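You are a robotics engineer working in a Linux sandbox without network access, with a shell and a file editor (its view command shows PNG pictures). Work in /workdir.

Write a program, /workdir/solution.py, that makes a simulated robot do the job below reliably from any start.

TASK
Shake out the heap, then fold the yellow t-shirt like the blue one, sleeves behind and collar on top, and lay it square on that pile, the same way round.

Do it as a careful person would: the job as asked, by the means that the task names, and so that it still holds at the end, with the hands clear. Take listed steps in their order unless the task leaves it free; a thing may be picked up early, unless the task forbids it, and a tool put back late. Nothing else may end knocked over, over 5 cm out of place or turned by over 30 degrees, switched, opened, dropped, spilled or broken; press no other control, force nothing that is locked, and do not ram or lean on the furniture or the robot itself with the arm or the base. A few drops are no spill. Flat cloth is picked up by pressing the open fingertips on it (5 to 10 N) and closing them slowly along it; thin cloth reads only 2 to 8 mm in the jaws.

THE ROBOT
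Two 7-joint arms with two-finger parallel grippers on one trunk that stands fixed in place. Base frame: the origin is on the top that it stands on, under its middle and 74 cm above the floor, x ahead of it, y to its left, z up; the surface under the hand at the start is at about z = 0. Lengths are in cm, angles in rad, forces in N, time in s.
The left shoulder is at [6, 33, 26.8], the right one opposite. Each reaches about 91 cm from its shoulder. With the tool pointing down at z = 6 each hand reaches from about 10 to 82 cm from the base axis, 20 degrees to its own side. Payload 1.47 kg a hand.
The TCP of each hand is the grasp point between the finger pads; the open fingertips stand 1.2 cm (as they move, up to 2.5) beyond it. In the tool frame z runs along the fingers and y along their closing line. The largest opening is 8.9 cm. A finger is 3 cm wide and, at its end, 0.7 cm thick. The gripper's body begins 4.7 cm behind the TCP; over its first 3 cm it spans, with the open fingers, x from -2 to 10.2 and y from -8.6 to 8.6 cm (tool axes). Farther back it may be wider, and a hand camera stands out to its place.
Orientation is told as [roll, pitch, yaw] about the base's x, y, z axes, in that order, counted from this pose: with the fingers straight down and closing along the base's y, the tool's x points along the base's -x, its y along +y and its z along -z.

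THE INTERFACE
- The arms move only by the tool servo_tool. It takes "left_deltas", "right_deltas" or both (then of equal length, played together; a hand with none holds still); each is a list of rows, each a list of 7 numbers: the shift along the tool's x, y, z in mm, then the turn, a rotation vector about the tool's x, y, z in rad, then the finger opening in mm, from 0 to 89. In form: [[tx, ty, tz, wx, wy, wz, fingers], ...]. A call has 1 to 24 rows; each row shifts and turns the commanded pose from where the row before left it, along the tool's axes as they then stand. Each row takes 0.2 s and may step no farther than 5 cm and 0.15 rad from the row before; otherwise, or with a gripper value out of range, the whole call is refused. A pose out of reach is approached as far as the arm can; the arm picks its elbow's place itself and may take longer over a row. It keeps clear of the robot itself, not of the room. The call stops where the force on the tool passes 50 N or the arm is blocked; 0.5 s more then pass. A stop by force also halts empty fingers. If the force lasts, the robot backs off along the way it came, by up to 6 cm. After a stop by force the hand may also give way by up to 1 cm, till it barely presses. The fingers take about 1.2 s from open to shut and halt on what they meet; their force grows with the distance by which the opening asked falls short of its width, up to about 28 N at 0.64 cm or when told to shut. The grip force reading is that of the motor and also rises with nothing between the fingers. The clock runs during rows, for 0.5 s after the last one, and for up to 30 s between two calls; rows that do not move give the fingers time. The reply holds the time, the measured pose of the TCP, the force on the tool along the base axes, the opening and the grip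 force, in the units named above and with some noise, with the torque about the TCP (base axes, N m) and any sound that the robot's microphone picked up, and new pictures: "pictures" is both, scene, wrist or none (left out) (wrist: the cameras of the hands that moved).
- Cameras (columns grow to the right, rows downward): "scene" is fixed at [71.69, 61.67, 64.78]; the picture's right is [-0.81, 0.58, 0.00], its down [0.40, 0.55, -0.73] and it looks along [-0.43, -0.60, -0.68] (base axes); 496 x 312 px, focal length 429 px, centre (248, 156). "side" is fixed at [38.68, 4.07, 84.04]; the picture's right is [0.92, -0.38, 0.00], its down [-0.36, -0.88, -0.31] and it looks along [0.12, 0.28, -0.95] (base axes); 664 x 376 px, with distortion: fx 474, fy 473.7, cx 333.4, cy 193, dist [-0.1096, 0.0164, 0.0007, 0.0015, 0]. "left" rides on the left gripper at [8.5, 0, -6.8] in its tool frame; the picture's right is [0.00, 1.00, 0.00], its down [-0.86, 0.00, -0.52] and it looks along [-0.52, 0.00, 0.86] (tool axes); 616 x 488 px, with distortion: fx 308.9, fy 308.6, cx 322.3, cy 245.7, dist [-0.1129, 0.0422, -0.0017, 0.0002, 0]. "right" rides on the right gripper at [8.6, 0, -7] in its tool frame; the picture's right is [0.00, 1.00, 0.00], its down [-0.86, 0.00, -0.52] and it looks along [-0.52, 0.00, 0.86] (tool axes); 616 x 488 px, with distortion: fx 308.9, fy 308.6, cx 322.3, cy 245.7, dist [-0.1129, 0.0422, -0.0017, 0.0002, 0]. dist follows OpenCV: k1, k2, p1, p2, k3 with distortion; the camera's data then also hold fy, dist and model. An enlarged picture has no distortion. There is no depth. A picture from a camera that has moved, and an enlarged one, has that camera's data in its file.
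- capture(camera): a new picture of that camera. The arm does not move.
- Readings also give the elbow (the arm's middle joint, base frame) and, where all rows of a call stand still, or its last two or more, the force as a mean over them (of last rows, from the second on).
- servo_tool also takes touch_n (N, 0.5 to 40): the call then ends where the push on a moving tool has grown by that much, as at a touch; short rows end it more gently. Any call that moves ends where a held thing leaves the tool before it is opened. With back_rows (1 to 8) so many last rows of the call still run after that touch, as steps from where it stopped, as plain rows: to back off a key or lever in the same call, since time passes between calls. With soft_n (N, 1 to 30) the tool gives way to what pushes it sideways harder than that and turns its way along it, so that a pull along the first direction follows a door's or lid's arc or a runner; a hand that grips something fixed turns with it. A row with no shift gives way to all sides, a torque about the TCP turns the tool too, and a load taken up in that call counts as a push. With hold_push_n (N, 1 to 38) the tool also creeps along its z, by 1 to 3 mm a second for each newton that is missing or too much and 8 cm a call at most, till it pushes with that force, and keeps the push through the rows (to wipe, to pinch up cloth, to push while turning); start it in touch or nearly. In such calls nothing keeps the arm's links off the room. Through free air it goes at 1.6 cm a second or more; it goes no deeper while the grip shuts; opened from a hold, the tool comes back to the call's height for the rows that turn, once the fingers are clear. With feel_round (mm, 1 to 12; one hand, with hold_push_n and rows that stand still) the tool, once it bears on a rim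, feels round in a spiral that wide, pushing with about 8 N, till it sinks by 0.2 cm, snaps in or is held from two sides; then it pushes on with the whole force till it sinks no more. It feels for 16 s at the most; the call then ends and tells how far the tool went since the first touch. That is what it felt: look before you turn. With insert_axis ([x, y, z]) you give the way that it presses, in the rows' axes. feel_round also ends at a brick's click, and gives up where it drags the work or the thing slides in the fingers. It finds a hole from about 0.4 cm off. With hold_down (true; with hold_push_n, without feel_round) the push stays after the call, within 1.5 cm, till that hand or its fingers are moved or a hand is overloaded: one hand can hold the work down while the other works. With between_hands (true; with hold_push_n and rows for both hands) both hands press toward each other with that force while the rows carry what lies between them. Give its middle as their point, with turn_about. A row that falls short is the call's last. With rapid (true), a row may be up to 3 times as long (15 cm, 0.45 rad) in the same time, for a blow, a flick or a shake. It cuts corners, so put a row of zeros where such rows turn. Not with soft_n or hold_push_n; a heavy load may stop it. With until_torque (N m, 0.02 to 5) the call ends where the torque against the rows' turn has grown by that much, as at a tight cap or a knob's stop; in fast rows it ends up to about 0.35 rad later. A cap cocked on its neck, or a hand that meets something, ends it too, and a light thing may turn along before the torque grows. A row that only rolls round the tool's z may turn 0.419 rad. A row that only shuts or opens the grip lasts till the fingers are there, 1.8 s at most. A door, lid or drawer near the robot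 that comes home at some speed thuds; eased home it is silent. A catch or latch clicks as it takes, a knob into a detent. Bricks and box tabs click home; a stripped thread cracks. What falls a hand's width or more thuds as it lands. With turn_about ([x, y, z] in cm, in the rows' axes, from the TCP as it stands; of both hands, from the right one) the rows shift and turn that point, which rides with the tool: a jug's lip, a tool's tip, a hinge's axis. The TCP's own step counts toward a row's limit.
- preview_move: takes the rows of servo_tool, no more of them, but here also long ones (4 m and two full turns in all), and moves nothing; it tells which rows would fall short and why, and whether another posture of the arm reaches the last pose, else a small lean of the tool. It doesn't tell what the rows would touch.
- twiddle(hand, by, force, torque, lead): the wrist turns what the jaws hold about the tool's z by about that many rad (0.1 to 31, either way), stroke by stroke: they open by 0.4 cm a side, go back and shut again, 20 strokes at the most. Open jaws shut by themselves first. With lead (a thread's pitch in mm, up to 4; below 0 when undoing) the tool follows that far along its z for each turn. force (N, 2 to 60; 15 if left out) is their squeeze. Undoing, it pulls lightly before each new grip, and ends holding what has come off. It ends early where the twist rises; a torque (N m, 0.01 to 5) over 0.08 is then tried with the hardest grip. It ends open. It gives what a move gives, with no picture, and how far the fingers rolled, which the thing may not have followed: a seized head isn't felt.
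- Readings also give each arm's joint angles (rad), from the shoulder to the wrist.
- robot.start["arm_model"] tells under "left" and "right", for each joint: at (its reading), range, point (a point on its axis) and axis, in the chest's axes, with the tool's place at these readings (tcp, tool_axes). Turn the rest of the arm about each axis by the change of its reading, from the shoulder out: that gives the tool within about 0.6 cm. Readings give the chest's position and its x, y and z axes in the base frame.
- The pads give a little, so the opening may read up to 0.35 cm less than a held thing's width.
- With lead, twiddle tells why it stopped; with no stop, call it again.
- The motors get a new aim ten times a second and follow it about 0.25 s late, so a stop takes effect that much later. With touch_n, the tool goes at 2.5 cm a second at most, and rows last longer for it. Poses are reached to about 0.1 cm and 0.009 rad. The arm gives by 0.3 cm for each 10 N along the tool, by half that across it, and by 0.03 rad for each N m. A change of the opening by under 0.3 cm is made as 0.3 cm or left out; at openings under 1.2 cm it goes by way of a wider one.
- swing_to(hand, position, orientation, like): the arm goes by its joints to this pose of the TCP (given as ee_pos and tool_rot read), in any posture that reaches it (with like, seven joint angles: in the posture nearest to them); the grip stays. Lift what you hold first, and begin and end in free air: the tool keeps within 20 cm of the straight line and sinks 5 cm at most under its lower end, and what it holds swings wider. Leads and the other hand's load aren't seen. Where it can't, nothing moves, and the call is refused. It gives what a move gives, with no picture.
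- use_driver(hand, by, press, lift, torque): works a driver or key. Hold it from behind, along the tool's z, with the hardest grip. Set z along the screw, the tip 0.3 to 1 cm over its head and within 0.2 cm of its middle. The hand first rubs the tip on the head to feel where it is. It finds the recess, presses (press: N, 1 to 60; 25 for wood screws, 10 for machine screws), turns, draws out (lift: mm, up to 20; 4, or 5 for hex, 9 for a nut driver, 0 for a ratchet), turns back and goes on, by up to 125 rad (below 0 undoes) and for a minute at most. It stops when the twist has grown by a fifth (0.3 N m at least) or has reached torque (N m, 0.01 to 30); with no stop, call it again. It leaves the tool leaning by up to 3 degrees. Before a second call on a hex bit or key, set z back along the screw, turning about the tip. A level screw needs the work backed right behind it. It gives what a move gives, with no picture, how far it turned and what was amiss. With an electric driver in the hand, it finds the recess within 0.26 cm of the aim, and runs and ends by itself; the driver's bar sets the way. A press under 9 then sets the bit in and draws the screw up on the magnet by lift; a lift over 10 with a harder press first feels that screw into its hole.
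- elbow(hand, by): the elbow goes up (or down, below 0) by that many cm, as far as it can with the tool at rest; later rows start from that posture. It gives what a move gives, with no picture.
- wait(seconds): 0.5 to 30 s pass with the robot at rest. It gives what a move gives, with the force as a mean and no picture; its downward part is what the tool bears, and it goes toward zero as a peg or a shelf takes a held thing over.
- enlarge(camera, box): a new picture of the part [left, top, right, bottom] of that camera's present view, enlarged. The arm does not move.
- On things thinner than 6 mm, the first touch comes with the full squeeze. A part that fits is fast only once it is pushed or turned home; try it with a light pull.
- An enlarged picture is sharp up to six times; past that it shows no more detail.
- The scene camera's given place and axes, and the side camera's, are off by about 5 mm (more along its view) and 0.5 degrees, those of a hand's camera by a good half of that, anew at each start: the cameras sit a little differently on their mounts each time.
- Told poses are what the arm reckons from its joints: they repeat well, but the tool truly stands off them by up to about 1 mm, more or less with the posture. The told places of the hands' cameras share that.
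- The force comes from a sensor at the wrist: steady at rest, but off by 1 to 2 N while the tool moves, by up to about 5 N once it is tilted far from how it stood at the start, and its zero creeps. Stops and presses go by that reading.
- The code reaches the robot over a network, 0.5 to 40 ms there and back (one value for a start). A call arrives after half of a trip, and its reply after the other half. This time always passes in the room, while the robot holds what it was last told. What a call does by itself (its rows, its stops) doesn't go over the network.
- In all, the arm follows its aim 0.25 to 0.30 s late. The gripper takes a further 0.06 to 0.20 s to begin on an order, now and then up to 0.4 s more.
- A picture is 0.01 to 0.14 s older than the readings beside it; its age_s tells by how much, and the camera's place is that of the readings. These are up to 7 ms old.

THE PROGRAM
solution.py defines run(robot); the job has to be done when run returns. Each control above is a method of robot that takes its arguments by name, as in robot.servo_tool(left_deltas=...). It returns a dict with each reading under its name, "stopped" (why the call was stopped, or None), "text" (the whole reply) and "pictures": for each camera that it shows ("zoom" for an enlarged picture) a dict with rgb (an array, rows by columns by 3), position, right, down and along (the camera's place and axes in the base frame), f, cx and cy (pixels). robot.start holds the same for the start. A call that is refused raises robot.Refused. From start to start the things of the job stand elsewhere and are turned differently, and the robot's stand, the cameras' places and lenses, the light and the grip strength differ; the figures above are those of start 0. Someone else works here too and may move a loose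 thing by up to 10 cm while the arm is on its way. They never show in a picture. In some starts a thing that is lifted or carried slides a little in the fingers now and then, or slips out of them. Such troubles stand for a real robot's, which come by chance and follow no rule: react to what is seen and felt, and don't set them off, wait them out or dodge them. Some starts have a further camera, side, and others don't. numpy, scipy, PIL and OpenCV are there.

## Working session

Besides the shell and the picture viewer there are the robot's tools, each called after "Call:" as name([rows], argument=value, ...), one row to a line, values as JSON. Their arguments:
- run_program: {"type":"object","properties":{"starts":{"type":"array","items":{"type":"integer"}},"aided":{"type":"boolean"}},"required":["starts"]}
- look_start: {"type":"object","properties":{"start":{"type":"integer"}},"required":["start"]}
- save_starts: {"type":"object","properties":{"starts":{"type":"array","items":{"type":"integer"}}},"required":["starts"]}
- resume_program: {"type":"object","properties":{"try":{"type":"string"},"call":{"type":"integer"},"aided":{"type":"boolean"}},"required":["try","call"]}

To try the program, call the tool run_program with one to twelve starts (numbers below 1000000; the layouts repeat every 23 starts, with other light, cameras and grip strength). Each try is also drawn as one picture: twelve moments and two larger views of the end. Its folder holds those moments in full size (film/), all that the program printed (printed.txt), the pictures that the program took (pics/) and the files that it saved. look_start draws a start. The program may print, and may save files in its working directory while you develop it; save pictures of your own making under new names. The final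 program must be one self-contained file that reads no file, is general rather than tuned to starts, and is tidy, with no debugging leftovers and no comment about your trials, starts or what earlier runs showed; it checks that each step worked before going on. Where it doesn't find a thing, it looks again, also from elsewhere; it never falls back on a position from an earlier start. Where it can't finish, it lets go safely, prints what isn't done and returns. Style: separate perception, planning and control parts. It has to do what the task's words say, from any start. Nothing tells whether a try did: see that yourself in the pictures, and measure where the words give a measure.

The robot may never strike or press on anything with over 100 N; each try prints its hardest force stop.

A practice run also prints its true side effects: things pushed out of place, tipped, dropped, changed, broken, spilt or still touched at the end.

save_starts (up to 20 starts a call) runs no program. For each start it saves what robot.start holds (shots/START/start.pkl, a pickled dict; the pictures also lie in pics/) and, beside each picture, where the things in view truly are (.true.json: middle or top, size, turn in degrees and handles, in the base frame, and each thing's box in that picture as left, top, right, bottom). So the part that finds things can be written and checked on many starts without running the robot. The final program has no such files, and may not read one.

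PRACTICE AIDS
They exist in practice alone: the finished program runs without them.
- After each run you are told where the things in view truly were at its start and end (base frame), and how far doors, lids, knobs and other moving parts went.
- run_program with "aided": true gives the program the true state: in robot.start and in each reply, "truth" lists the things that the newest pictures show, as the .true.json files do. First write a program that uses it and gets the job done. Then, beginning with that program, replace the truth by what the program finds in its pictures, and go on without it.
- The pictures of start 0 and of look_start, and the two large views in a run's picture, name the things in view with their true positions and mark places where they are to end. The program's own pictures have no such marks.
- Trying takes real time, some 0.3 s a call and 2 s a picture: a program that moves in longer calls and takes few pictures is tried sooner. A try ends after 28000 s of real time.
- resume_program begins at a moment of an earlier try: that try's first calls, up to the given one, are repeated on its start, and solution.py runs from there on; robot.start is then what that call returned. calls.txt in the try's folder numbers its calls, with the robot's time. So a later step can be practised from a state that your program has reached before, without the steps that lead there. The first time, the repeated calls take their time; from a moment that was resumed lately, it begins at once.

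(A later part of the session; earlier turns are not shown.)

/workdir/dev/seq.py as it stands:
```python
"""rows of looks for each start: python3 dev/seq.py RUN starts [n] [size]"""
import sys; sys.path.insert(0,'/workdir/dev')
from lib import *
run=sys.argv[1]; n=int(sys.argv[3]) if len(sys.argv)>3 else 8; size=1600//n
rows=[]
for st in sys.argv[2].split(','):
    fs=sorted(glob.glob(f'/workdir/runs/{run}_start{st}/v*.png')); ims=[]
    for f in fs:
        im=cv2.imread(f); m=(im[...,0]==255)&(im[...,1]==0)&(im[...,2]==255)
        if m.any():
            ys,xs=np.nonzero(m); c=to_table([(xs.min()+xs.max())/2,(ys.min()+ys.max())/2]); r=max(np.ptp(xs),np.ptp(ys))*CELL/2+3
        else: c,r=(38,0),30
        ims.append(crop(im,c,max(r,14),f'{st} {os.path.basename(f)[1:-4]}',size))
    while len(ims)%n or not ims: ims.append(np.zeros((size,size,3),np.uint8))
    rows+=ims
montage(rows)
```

Call:
run_program(starts=[0,1,2,3,4,5,6,7,8,9,10,11], aided=true)

```text
start 0: the program ran to its end; ended at 214 s after 80 calls; force stops 1, the hardest at 50 N; side effects: child tee is still touched; picture: runs/012_start0/film.png
truly, at the start (base frame, cm): yellow t-shirt middle [55.0, 26.9, 3.2], its own corners (two of the hem, then the upper outer ends) [[47.2, 27.6, 0.1], [54.4, 27.3, 0.1], [58.4, 16.3, 0.1], [50.8, 35.3, 0.1]], the middle of its top edge [63.0, 23.3, 0.5], 20% lying open
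truly, at the end (base frame, cm): yellow t-shirt middle [24.2, -49.0, 6.1], its own corners (two of the hem, then the upper outer ends) [[32.8, -45.9, 8.8], [31.2, -52.5, 5.9], [25.4, -45.9, 7.1], [26.7, -45.7, 5.2]], the middle of its top edge [32.9, -49.8, 8.5], 24% lying open; folded blue t-shirt middle [26.9, -49.3, 3.1], turned -99.0 degrees; folded green t-shirt middle [27.1, -50.0, 1.0], turned -100.0 degrees; checked napkin middle [54.8, -50.4, 2.2], its own corners [[63.6, -44.7, 0.1], [57.5, -55.5, 0.1], [56.9, -58.0, 0.1], [44.1, -38.5, 0.1]], 26% lying open

start 1: the program ran to its end; ended at 197 s after 76 calls; force stops 1, the hardest at 50 N; side effects: child tee is still touched; picture: runs/012_start1/film.png
truly, at the start (base frame, cm): yellow t-shirt middle [50.1, 25.8, 3.2], its own corners (two of the hem, then the upper outer ends) [[42.6, 23.3, 0.1], [49.4, 25.9, 0.1], [57.5, 17.5, 0.1], [42.9, 31.8, 0.1]], the middle of its top edge [58.8, 25.7, 0.5], 21% lying open
truly, at the end (base frame, cm): yellow t-shirt middle [25.9, -51.4, 6.1], its own corners (two of the hem, then the upper outer ends) [[32.3, -47.1, 6.6], [34.2, -53.0, 8.7], [27.9, -48.2, 6.1], [27.1, -48.9, 4.7]], the middle of its top edge [33.4, -49.2, 8.4], 23% lying open; folded blue t-shirt middle [27.6, -50.2, 3.1], turned -82.0 degrees; folded green t-shirt middle [28.0, -49.5, 1.0], turned -82.0 degrees; checked napkin middle [54.8, -50.4, 2.2], its own corners [[63.7, -44.6, 0.1], [57.5, -55.5, 0.1], [56.9, -58.0, 0.1], [44.1, -38.5, 0.1]], 26% lying open

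start 2: the program ran to its end; ended at 203 s after 77 calls; force stops 1, the hardest at 50 N; side effects: child tee is still touched; picture: runs/012_start2/film.png
truly, at the start (base frame, cm): yellow t-shirt middle [58.9, 17.8, 3.2], its own corners (two of the hem, then the upper outer ends) [[51.5, 14.8, 0.1], [58.1, 17.9, 0.1], [66.7, 10.0, 0.1], [51.2, 23.3, 0.1]], the middle of its top edge [67.6, 18.3, 0.5], 21% lying open
truly, at the end (base frame, cm): yellow t-shirt middle [27.7, -45.0, 4.8], its own corners (two of the hem, then the upper outer ends) [[37.3, -35.5, 1.7], [38.9, -38.6, 3.5], [24.5, -51.4, 6.5], [22.8, -45.4, 5.5]], the middle of its top edge [33.8, -47.6, 7.6], 32% lying open; folded blue t-shirt middle [28.2, -49.1, 3.1], turned -90.0 degrees; folded green t-shirt middle [28.5, -49.1, 1.0], turned -91.0 degrees; checked napkin middle [54.8, -50.4, 2.2], its own corners [[63.6, -44.7, 0.1], [57.5, -55.5, 0.1], [56.9, -58.0, 0.1], [43.1, -39.1, 0.1]], 26% lying open

start 3: the program ran to its end; ended at 232 s after 90 calls; force stops 0; side effects: none; picture: runs/012_start3/film.png
truly, at the start (base frame, cm): yellow t-shirt middle [59.3, 19.9, 3.2], its own corners (two of the hem, then the upper outer ends) [[51.7, 22.3, 0.1], [58.8, 20.5, 0.1], [60.5, 9.0, 0.1], [56.8, 29.1, 0.1]], the middle of its top edge [66.4, 14.9, 0.5], 21% lying open
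truly, at the end (base frame, cm): yellow t-shirt middle [50.7, -1.5, 1.5], its own corners (two of the hem, then the upper outer ends) [[58.7, 0.9, 1.0], [59.3, -3.5, 1.0], [53.6, 3.8, 2.1], [47.1, 2.8, 1.6]], the middle of its top edge [60.6, -0.8, 0.3], 25% lying open; checked napkin middle [54.8, -50.4, 2.2], its own corners [[63.6, -44.7, 0.1], [57.5, -55.5, 0.1], [56.9, -58.0, 0.1], [44.1, -38.5, 0.1]], 26% lying open

start 4: the program ran to its end; ended at 194 s after 77 calls; force stops 1, the hardest at 50 N; side effects: child tee is still touched; picture: runs/012_start4/film.png
truly, at the start (base frame, cm): yellow t-shirt middle [65.7, 32.2, 3.2], its own corners (two of the hem, then the upper outer ends) [[57.8, 32.7, 0.1], [65.1, 32.6, 0.1], [69.4, 21.7, 0.1], [61.3, 40.5, 0.1]], the middle of its top edge [73.8, 28.8, 0.5], 21% lying open
truly, at the end (base frame, cm): yellow t-shirt middle [30.0, -44.5, 6.2], its own corners (two of the hem, then the upper outer ends) [[37.7, -42.3, 8.5], [37.7, -48.0, 8.2], [29.9, -40.6, 6.2], [32.9, -43.2, 4.8]], the middle of its top edge [38.3, -44.6, 10.1], 22% lying open; folded blue t-shirt middle [32.5, -45.1, 3.1], turned -86.0 degrees; folded green t-shirt middle [33.0, -44.8, 1.0], turned -87.0 degrees; checked napkin middle [59.8, -45.4, 2.2], its own corners [[68.6, -39.7, 0.1], [62.5, -50.5, 0.1], [61.9, -53.0, 0.1], [49.1, -33.5, 0.1]], 26% lying open

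start 5: the program ran to its end; ended at 252 s after 94 calls; force stops 0; side effects: child tee is still touched; picture: runs/012_start5/film.png
truly, at the start (base frame, cm): yellow t-shirt middle [64.4, 26.9, 3.2], its own corners (two of the hem, then the upper outer ends) [[56.7, 28.8, 0.1], [63.8, 27.4, 0.1], [66.1, 16.0, 0.1], [61.4, 35.9, 0.1]], the middle of its top edge [71.7, 22.2, 0.5], 21% lying open
truly, at the end (base frame, cm): yellow t-shirt middle [21.0, -43.0, 14.0], its own corners (two of the hem, then the upper outer ends) [[23.7, -41.2, 23.1], [23.1, -48.0, 20.2], [19.6, -40.5, 16.1], [20.8, -38.6, 9.9]], the middle of its top edge [22.8, -44.9, 22.8], 10% lying open; folded blue t-shirt middle [31.6, -44.6, 3.1], turned -92.0 degrees; folded green t-shirt middle [31.9, -44.8, 1.0], turned -93.0 degrees; checked napkin middle [59.8, -45.4, 2.2], its own corners [[68.7, -39.6, 0.1], [62.5, -50.5, 0.1], [61.9, -53.0, 0.1], [49.1, -33.5, 0.1]], 26% lying open

start 6: the program ran to its end; ended at 298 s after 112 calls; force stops 0; side effects: child tee is still touched; picture: runs/012_start6/film.png
truly, at the start (base frame, cm): yellow t-shirt middle [61.7, 38.1, 3.2], its own corners (two of the hem, then the upper outer ends) [[53.9, 37.4, 0.1], [61.1, 38.4, 0.1], [67.1, 28.4, 0.1], [56.0, 45.6, 0.1]], the middle of its top edge [70.2, 36.2, 0.5], 20% lying open
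truly, at the end (base frame, cm): yellow t-shirt middle [17.2, -38.6, 16.7], its own corners (two of the hem, then the upper outer ends) [[21.7, -36.0, 23.9], [17.8, -42.8, 23.6], [19.3, -32.8, 18.4], [16.4, -42.3, 18.4]], the middle of its top edge [18.2, -41.7, 26.3], 12% lying open; folded blue t-shirt middle [26.3, -39.6, 3.1], turned -93.0 degrees; folded green t-shirt middle [26.5, -39.9, 1.0], turned -94.0 degrees; checked napkin middle [54.8, -40.4, 2.2], its own corners [[63.6, -34.7, 0.1], [57.5, -45.5, 0.1], [56.9, -48.0, 0.1], [44.1, -28.5, 0.1]], 26% lying open

start 7: the program ran to its end; ended at 231 s after 85 calls; force stops 1, the hardest at 50 N; side effects: child tee is still touched; picture: runs/012_start7/film.png
truly, at the start (base frame, cm): yellow t-shirt middle [58.0, 17.6, 3.2], its own corners (two of the hem, then the upper outer ends) [[50.2, 19.4, 0.1], [57.4, 18.1, 0.1], [59.9, 6.7, 0.1], [54.9, 26.5, 0.1]], the middle of its top edge [65.3, 13.0, 0.5], 21% lying open
truly, at the end (base frame, cm): yellow t-shirt middle [25.8, -48.7, 6.1], its own corners (two of the hem, then the upper outer ends) [[34.6, -47.3, 8.1], [34.3, -52.0, 7.5], [26.1, -45.3, 7.4], [21.5, -47.8, 4.6]], the middle of its top edge [34.3, -49.9, 9.8], 22% lying open; folded blue t-shirt middle [28.7, -50.0, 3.1], turned -90.0 degrees; folded green t-shirt middle [29.0, -49.9, 1.0], turned -90.0 degrees; checked napkin middle [54.8, -50.4, 2.2], its own corners [[63.6, -44.7, 0.1], [57.5, -55.5, 0.1], [56.9, -58.0, 0.1], [44.1, -38.5, 0.1]], 26% lying open

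start 8: the program ran to its end; ended at 238 s after 93 calls; force stops 0; side effects: child tee is still touched; picture: runs/012_start8/film.png
truly, at the start (base frame, cm): yellow t-shirt middle [58.5, 34.7, 3.2], its own corners (two of the hem, then the upper outer ends) [[50.7, 33.1, 0.1], [57.8, 35.0, 0.1], [64.8, 25.7, 0.1], [51.9, 41.5, 0.1]], the middle of its top edge [67.1, 33.8, 0.5], 21% lying open
truly, at the end (base frame, cm): yellow t-shirt middle [17.8, -38.9, 16.0], its own corners (two of the hem, then the upper outer ends) [[19.0, -36.0, 25.8], [18.2, -42.0, 24.1], [17.0, -34.7, 19.7], [19.3, -43.3, 15.1]], the middle of its top edge [18.8, -39.3, 26.2], 8% lying open; folded blue t-shirt middle [28.4, -39.4, 3.1], turned -91.0 degrees; folded green t-shirt middle [28.7, -39.5, 1.0], turned -92.0 degrees

start 9: the program ran to its end; ended at 227 s after 85 calls; force stops 1, the hardest at 50 N; side effects: child tee is still touched; picture: runs/012_start9/film.png
truly, at the start (base frame, cm): yellow t-shirt middle [54.8, 16.7, 3.2], its own corners (two of the hem, then the upper outer ends) [[47.0, 15.0, 0.1], [54.0, 16.9, 0.1], [61.1, 7.6, 0.1], [48.2, 23.5, 0.1]], the middle of its top edge [63.4, 15.7, 0.5], 20% lying open
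truly, at the end (base frame, cm): yellow t-shirt middle [24.7, -48.5, 5.9], its own corners (two of the hem, then the upper outer ends) [[33.8, -44.8, 6.8], [32.3, -53.9, 5.9], [25.0, -44.6, 5.8], [24.6, -47.6, 4.7]], the middle of its top edge [32.1, -50.2, 9.3], 23% lying open; folded blue t-shirt middle [26.6, -48.6, 3.1], turned -99.0 degrees; folded green t-shirt middle [26.8, -49.3, 1.0], turned -100.0 degrees; checked napkin middle [54.8, -50.4, 2.2], its own corners [[63.7, -44.6, 0.1], [57.5, -55.5, 0.1], [56.9, -58.0, 0.1], [44.1, -38.5, 0.1]], 26% lying open

start 10: the program ran to its end; ended at 203 s after 77 calls; force stops 0; side effects: child tee is still touched; picture: runs/012_start10/film.png
truly, at the start (base frame, cm): yellow t-shirt middle [59.6, 22.4, 3.2], its own corners (two of the hem, then the upper outer ends) [[51.7, 22.2, 0.1], [59.0, 22.8, 0.1], [64.3, 12.4, 0.1], [54.4, 30.3, 0.1]], the middle of its top edge [67.9, 19.9, 0.5], 20% lying open
truly, at the end (base frame, cm): yellow t-shirt middle [16.6, -48.7, 16.9], its own corners (two of the hem, then the upper outer ends) [[19.4, -45.4, 24.5], [16.8, -51.4, 24.3], [16.4, -45.6, 17.9], [17.4, -51.1, 18.0]], the middle of its top edge [17.9, -50.6, 25.5], 11% lying open; folded blue t-shirt middle [27.4, -48.8, 3.1], turned -89.0 degrees; folded green t-shirt middle [27.9, -48.7, 1.0], turned -89.0 degrees

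start 11: the program ran to its end; ended at 247 s after 95 calls; force stops 0; side effects: child tee is still touched; picture: runs/012_start11/film.png
truly, at the start (base frame, cm): yellow t-shirt middle [49.8, 25.9, 3.2], its own corners (two of the hem, then the upper outer ends) [[42.0, 27.3, 0.1], [49.3, 26.4, 0.1], [52.3, 15.1, 0.1], [46.3, 34.7, 0.1]], the middle of its top edge [57.4, 21.7, 0.5], 20% lying open
truly, at the end (base frame, cm): yellow t-shirt middle [15.5, -46.2, 15.2], its own corners (two of the hem, then the upper outer ends) [[17.3, -45.6, 25.1], [17.4, -51.0, 21.0], [14.5, -42.1, 19.6], [16.7, -44.4, 13.3]], the middle of its top edge [16.5, -48.8, 25.3], 9% lying open; folded blue t-shirt middle [25.9, -48.8, 3.1], turned -98.0 degrees; folded green t-shirt middle [26.1, -49.5, 1.0], turned -99.0 degrees; checked napkin middle [54.8, -50.4, 2.2], its own corners [[63.6, -44.7, 0.1], [57.5, -55.5, 0.1], [56.9, -58.0, 0.1], [44.1, -38.5, 0.1]], 26% lying open
```

```bash
cd /workdir; for s in 0 4 5 8 10 2 3; do echo "--- $s"; tac runs/012_start$s/log.txt | sed '/== stack/q' | tac | grep -v "== trouble" | cut -c1-420 | tail -14; done; python3 dev/seq.py 012 0,1,2,3,4,5,6,7,8,9,10,11 10
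```

```text
--- 0
     ! left joints allow a turn about the tool's z of: [2.443, -5.061]
     ! right joints allow a turn about the tool's z of: [1.571, -5.061]
#78 servo 24  t=207.7 w=1921 l p 32.0,-30.1,25.6 F 0.0,-0.4,-0.7 w 0.53 g 28 q 1.2,0.5,-0.1,1.5,0.6,0.9,-1.0 | r p 30.1,-44.3,25.4 F -0.2,0.5,-0.3 w 0.53 g 28 q -1.1,-0.6,0.5,2.4,0.2,1.5,1.0 
     ! left joints allow a turn about the tool's z of: [2.967, -4.189]
     ! right joints allow a turn about the tool's z of: [2.443, -4.363]
#79 servo 8  t=210.7 w=1981 l p 18.1,-40.5,25.8 F -0.1,0.0,-0.5 w 0.53 g 28 q 1.3,0.8,-0.1,1.0,0.5,1.1,-0.6 | r p 15.7,-54.2,25.7 F -0.1,-0.1,-0.8 w 0.53 g 28 q -1.3,-0.6,0.3,2.5,-0.0,1.6,0.6 
     ! left joints allow a turn about the tool's z of: [0.349, -1.571]
     ! right joints allow a turn about the tool's z of: [0.698, -5.411]
#80 servo 13  t=213.8 w=2059 l p 31.8,-42.2,10.6 F -0.8,-0.3,0.0 w 0.53 g 28 q 1.2,1.1,-0.1,0.8,0.6,0.9,-0.8 | r p 29.8,-56.0,10.2 F 0.0,0.7,-0.2 w 0.53 g 28 q -1.2,-0.0,0.5,2.4,-0.1,1.0,1.1 STOP stopped in row 13 (right hand): the force on the tool passed its limit at 50 N (the readings are from after th
     ! left joints allow a turn about the tool's z of: [2.443, -4.014]
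     ! right joints allow a turn about the tool's z of: [1.92, -4.014]
     ! stops so far: 1, the hardest at 50 N
     ! stopped in row 13 (right hand): the force on the tool passed its limit at 50 N (the readings are from after the stop); the commanded pose is now the measured one
TROUBLE stopped in row 13 (right hand): the force on the tool passed its limit at 50 N (the readings are from after the stop); the commanded pose is now the measured one
--- 4
     ! left joints allow a turn about the tool's z of: [2.618, -5.061]
     ! right joints allow a turn about the tool's z of: [1.745, -4.887]
#75 servo 24  t=188.2 w=1790 l p 33.0,-34.4,26.1 F 0.2,0.4,0.0 w 0.68 g 16 q 1.2,0.7,-0.1,1.2,0.6,1.0,-0.6 | r p 34.9,-48.6,26.2 F 0.2,0.5,-0.1 w 0.53 g 15 q -0.9,-0.3,0.4,2.2,0.0,1.5,1.0 
     ! left joints allow a turn about the tool's z of: [2.967, -3.84]
     ! right joints allow a turn about the tool's z of: [2.618, -4.014]
#76 servo 5  t=190.5 w=1846 l p 21.1,-38.4,26.6 F 0.6,0.3,-0.5 w 0.68 g 16 q 1.4,0.7,-0.2,1.1,0.5,1.1,-0.4 | r p 23.0,-52.6,26.4 F 0.3,0.8,-0.4 w 0.53 g 16 q -1.0,-0.5,0.2,2.4,-0.1,1.5,0.7 
     ! left joints allow a turn about the tool's z of: [1.92, -3.316]
     ! right joints allow a turn about the tool's z of: [2.618, -5.411]
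#77 servo 14  t=193.9 w=1935 l p 35.8,-37.0,10.5 F 1.5,1.9,-0.9 w 0.68 g 16 q 1.1,1.0,-0.1,0.9,0.6,1.0,-0.7 | r p 37.6,-51.1,10.8 F -0.5,2.9,0.6 w 0.53 g 16 q -0.9,0.1,0.4,2.3,-0.1,1.1,1.1 STOP stopped in row 14 (right hand): the force on the tool passed its limit at 50 N (the readings are from after th
     ! left joints allow a turn about the tool's z of: [2.618, -3.84]
     ! right joints allow a turn about the tool's z of: [1.92, -4.014]
     ! stops so far: 1, the hardest at 50 N
     ! stopped in row 14 (right hand): the force on the tool passed its limit at 50 N (the readings are from after the stop); the commanded pose is now the measured one
TROUBLE stopped in row 14 (right hand): the force on the tool passed its limit at 50 N (the readings are from after the stop); the commanded pose is now the measured one
--- 5
     ! right joints allow a turn about the tool's z of: [0.175, -5.236]
#92 servo 15  t=249.9 w=2634 l p 20.4,-36.0,25.5 F 0.1,-0.3,-0.1 w 0.44 g 28 q 1.3,0.6,0.1,1.3,0.1,0.9,-0.3 | r p 20.8,-51.7,24.9 F -0.4,0.5,-0.5 w 0.53 g 21 q -1.1,-0.8,0.1,2.6,0.1,1.4,0.6 
     ! left hand out of reach, approached as far as the arm can: row 1 (row 1: the arm would meet the other arm; short by 0.4 cm and 0.0 rad)
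     ! left joints allow a turn about the tool's z of: [0.0, -0.349]
     ! right joints allow a turn about the tool's z of: [0.0, -5.236]
#93 servo 14  t=250.8 w=2646 l p 20.5,-36.1,25.5 F -0.2,-0.6,-0.7 w 0.44 g 28 q 1.3,0.6,0.1,1.3,0.1,0.9,-0.3 | r p 21.5,-51.6,23.6 F -0.4,1.0,-0.5 w 0.53 g 22 q -1.1,-0.8,0.1,2.6,0.1,1.4,0.6 
     ! left hand out of reach, approached as far as the arm can: row 1 (row 1: the arm would meet the other arm; short by 1.8 cm and 0.0 rad)
     ! left joints allow a turn about the tool's z of: [0.0, -0.349]
     ! right joints allow a turn about the tool's z of: [0.0, -5.236]
#94 servo 13  t=251.6 w=2657 l p 20.7,-36.0,25.2 F 0.0,-1.3,-0.9 w 0.44 g 28 q 1.3,0.6,0.1,1.3,0.1,0.9,-0.3 | r p 22.6,-51.6,22.3 F -0.8,1.8,0.3 w 0.53 g 22 q -1.1,-0.7,0.1,2.6,0.2,1.3,0.6 
     ! left hand out of reach, approached as far as the arm can: row 1 (row 1: the arm would meet the other arm; short by 3.2 cm and 0.0 rad)
     ! left joints allow a turn about the tool's z of: [0.0, -0.349]
     ! right joints allow a turn about the tool's z of: [0.0, -5.061]
TROUBLE an arm cannot follow its path
--- 8
     ! right joints allow a turn about the tool's z of: [2.094, -5.585]
#91 servo 6  t=235.8 w=2299 l p 22.4,-31.2,26.7 F -0.4,-0.4,-1.0 w 0.47 g 27 q 1.1,0.4,0.2,1.5,0.0,0.9,-0.3 | r p 22.2,-46.4,26.5 F -0.1,0.1,-0.2 w 0.47 g 27 q -0.7,-0.9,-0.1,2.6,0.0,1.5,0.9 
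     ! left hand out of reach, approached as far as the arm can: row 4 (row 4: the arm would meet the other arm; short by 1.5 cm and 0.0 rad)
     ! left joints allow a turn about the tool's z of: [1.571, -3.491]
     ! right joints allow a turn about the tool's z of: [1.047, -5.585]
#92 servo 2  t=237.1 w=2323 l p 19.4,-31.2,26.8 F 0.5,-0.4,-0.5 w 0.47 g 27 q 1.2,0.4,0.2,1.6,0.0,0.9,-0.2 | r p 19.7,-46.4,26.5 F -0.3,0.3,-0.3 w 0.47 g 27 q -0.3,-1.1,-0.3,2.6,-0.2,1.6,1.1 
     ! left hand out of reach, approached as far as the arm can: row 1 (row 1: the arm would meet the other arm; short by 0.7 cm and 0.0 rad)
     ! left joints allow a turn about the tool's z of: [1.745, -3.491]
     ! right joints allow a turn about the tool's z of: [1.047, -5.585]
#93 servo 1  t=237.9 w=2338 l p 18.1,-31.4,26.8 F -0.2,-0.4,-1.1 w 0.47 g 27 q 1.2,0.4,0.2,1.6,-0.0,0.9,-0.2 | r p 17.3,-46.4,26.6 F -0.5,0.3,-0.4 w 0.47 g 26 q -0.3,-1.2,-0.4,2.7,-0.3,1.6,1.1 
     ! left hand out of reach, approached as far as the arm can: row 1 (row 1: the arm would meet the other arm; short by 2.2 cm and 0.0 rad)
     ! left joints allow a turn about the tool's z of: [0.175, -3.491]
     ! right joints allow a turn about the tool's z of: [0.0, -5.411]
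TROUBLE an arm cannot follow its path
--- 10
     ! right joints allow a turn about the tool's z of: [1.745, -5.061]
#75 servo 8  t=201.2 w=1981 l p 19.1,-40.8,27.6 F -0.1,0.7,0.4 w 0.53 g 28 q 1.2,0.7,0.1,1.0,0.4,1.0,-0.4 | r p 19.3,-56.4,27.2 F 0.0,0.8,-0.5 w 0.72 g 19 q -2.4,1.3,2.2,2.2,-0.8,2.2,1.6 
     ! left hand out of reach, approached as far as the arm can: row 7 (row 7: the arm would meet the other arm; short by 0.6 cm and 0.0 rad)
     ! left joints allow a turn about the tool's z of: [1.222, -0.524]
     ! right joints allow a turn about the tool's z of: [1.92, 0.0]
#76 servo 1  t=202.0 w=1998 l p 19.0,-40.8,27.6 F -0.1,0.4,0.5 w 0.53 g 28 q 1.2,0.7,0.1,1.0,0.4,1.0,-0.4 | r p 16.7,-56.3,27.3 F 0.5,0.5,-0.1 w 0.72 g 19 q -2.5,1.3,2.3,2.3,-0.8,2.2,1.6 
     ! left hand out of reach, approached as far as the arm can: row 1 (row 1: the arm would meet the other arm; short by 3.1 cm and 0.035 rad)
     ! left joints allow a turn about the tool's z of: [2.967, -3.491]
     ! right joints allow a turn about the tool's z of: [1.92, -0.175]
#77 servo 1  t=202.8 w=2012 l p 18.8,-40.8,27.5 F -0.2,0.3,0.2 w 0.53 g 28 q 1.2,0.7,0.1,1.0,0.4,1.0,-0.4 | r p 16.8,-56.4,27.3 F 0.4,0.7,-0.4 w 0.72 g 20 q -2.5,1.3,2.3,2.3,-0.8,2.2,1.6 
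     ! left hand out of reach, approached as far as the arm can: row 1 (row 1: the arm would meet the other arm; short by 2.9 cm and 0.035 rad)
     ! left joints allow a turn about the tool's z of: [2.967, -3.491]
     ! right joints allow a turn about the tool's z of: [1.92, 0.0]
TROUBLE an arm cannot follow its path
--- 2
     ! left joints allow a turn about the tool's z of: [2.618, -5.061]
     ! right joints allow a turn about the tool's z of: [1.745, -4.712]
#75 servo 24  t=197.0 w=1836 l p 30.7,-31.7,26.6 F 0.5,0.7,0.0 w 0.40 g 28 q 0.9,0.5,0.3,1.4,0.0,0.8,-0.4 | r p 32.3,-47.9,26.2 F 0.2,-0.4,-0.3 w 0.40 g 28 q -0.8,-0.6,0.2,2.4,0.2,1.3,0.8 
     ! left joints allow a turn about the tool's z of: [3.142, -3.665]
     ! right joints allow a turn about the tool's z of: [2.618, -5.411]
#76 servo 7  t=199.7 w=1894 l p 16.5,-40.7,26.6 F -0.1,0.1,-0.2 w 0.40 g 28 q 1.3,0.8,0.3,1.0,-0.2,1.1,-0.1 | r p 18.6,-56.8,26.4 F -0.1,-0.6,-0.2 w 0.40 g 28 q -1.0,-0.7,-0.1,2.5,0.0,1.4,0.5 
     ! left joints allow a turn about the tool's z of: [0.524, -1.745]
     ! right joints allow a turn about the tool's z of: [0.873, -5.061]
#77 servo 15  t=203.1 w=1965 l p 31.1,-40.3,10.3 F 0.3,0.2,-0.7 w 0.40 g 28 q 1.1,1.0,0.3,0.9,-0.1,0.8,-0.3 | r p 33.4,-56.4,10.4 F -0.1,-0.4,-0.2 w 0.40 g 28 q -0.9,-0.1,0.1,2.6,0.1,0.8,0.7 STOP stopped in row 15 (right hand): the force on the tool passed its limit at 50 N (the readings are from after th
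     ! left joints allow a turn about the tool's z of: [2.967, -3.665]
     ! right joints allow a turn about the tool's z of: [2.269, -3.84]
     ! stops so far: 1, the hardest at 50 N
     ! stopped in row 15 (right hand): the force on the tool passed its limit at 50 N (the readings are from after the stop); the commanded pose is now the measured one
TROUBLE stopped in row 15 (right hand): the force on the tool passed its limit at 50 N (the readings are from after the stop); the commanded pose is now the measured one
--- 3
     ! right joints allow a turn about the tool's z of: [1.745, -4.712]
#88 servo 3  t=228.1 w=2399 r p 56.0,-7.6,3.6 F 0.4,0.5,1.9 w 0.44 g 28 q -1.8,-1.0,2.0,1.8,1.1,1.1,1.3 
     ! left_mean force: [0.61, 1.32, 7.59]
     ! right_mean force: [0.4, 0.55, 1.86]
     ! right joints allow a turn about the tool's z of: [1.745, -4.887]
#89 servo 1  t=230.1 w=2460 l p 55.1,6.3,3.4 F 1.0,0.3,1.3 w 1.79 g 0 q 0.4,0.5,0.1,2.0,0.6,0.5,-1.6 | r p 56.1,-7.6,3.6 F 1.1,0.2,0.5 w 1.63 g 0 q -1.8,-1.0,2.0,1.8,1.1,1.1,1.3 
     ! left_mean force: [0.84, 0.32, 1.51]
     ! right_mean force: [0.91, 0.35, 0.86]
     ! left joints allow a turn about the tool's z of: [2.618, -4.887]
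     ! right joints allow a turn about the tool's z of: [1.745, -4.887]
#90 servo 6  t=231.9 w=2500 l p 58.3,6.5,9.7 F 0.2,0.4,0.1 w 3.40 g 0 q 0.4,0.4,0.0,1.9,0.5,0.7,-1.5 | r p 59.3,-7.5,9.8 F 0.8,0.5,-0.2 w 3.36 g 0 q -1.9,-1.0,1.9,1.7,1.0,1.2,1.3 
     ! left joints allow a turn about the tool's z of: [2.443, -4.887]
     ! right joints allow a turn about the tool's z of: [1.745, -4.712]
TROUBLE the fingers did not take the cloth
```

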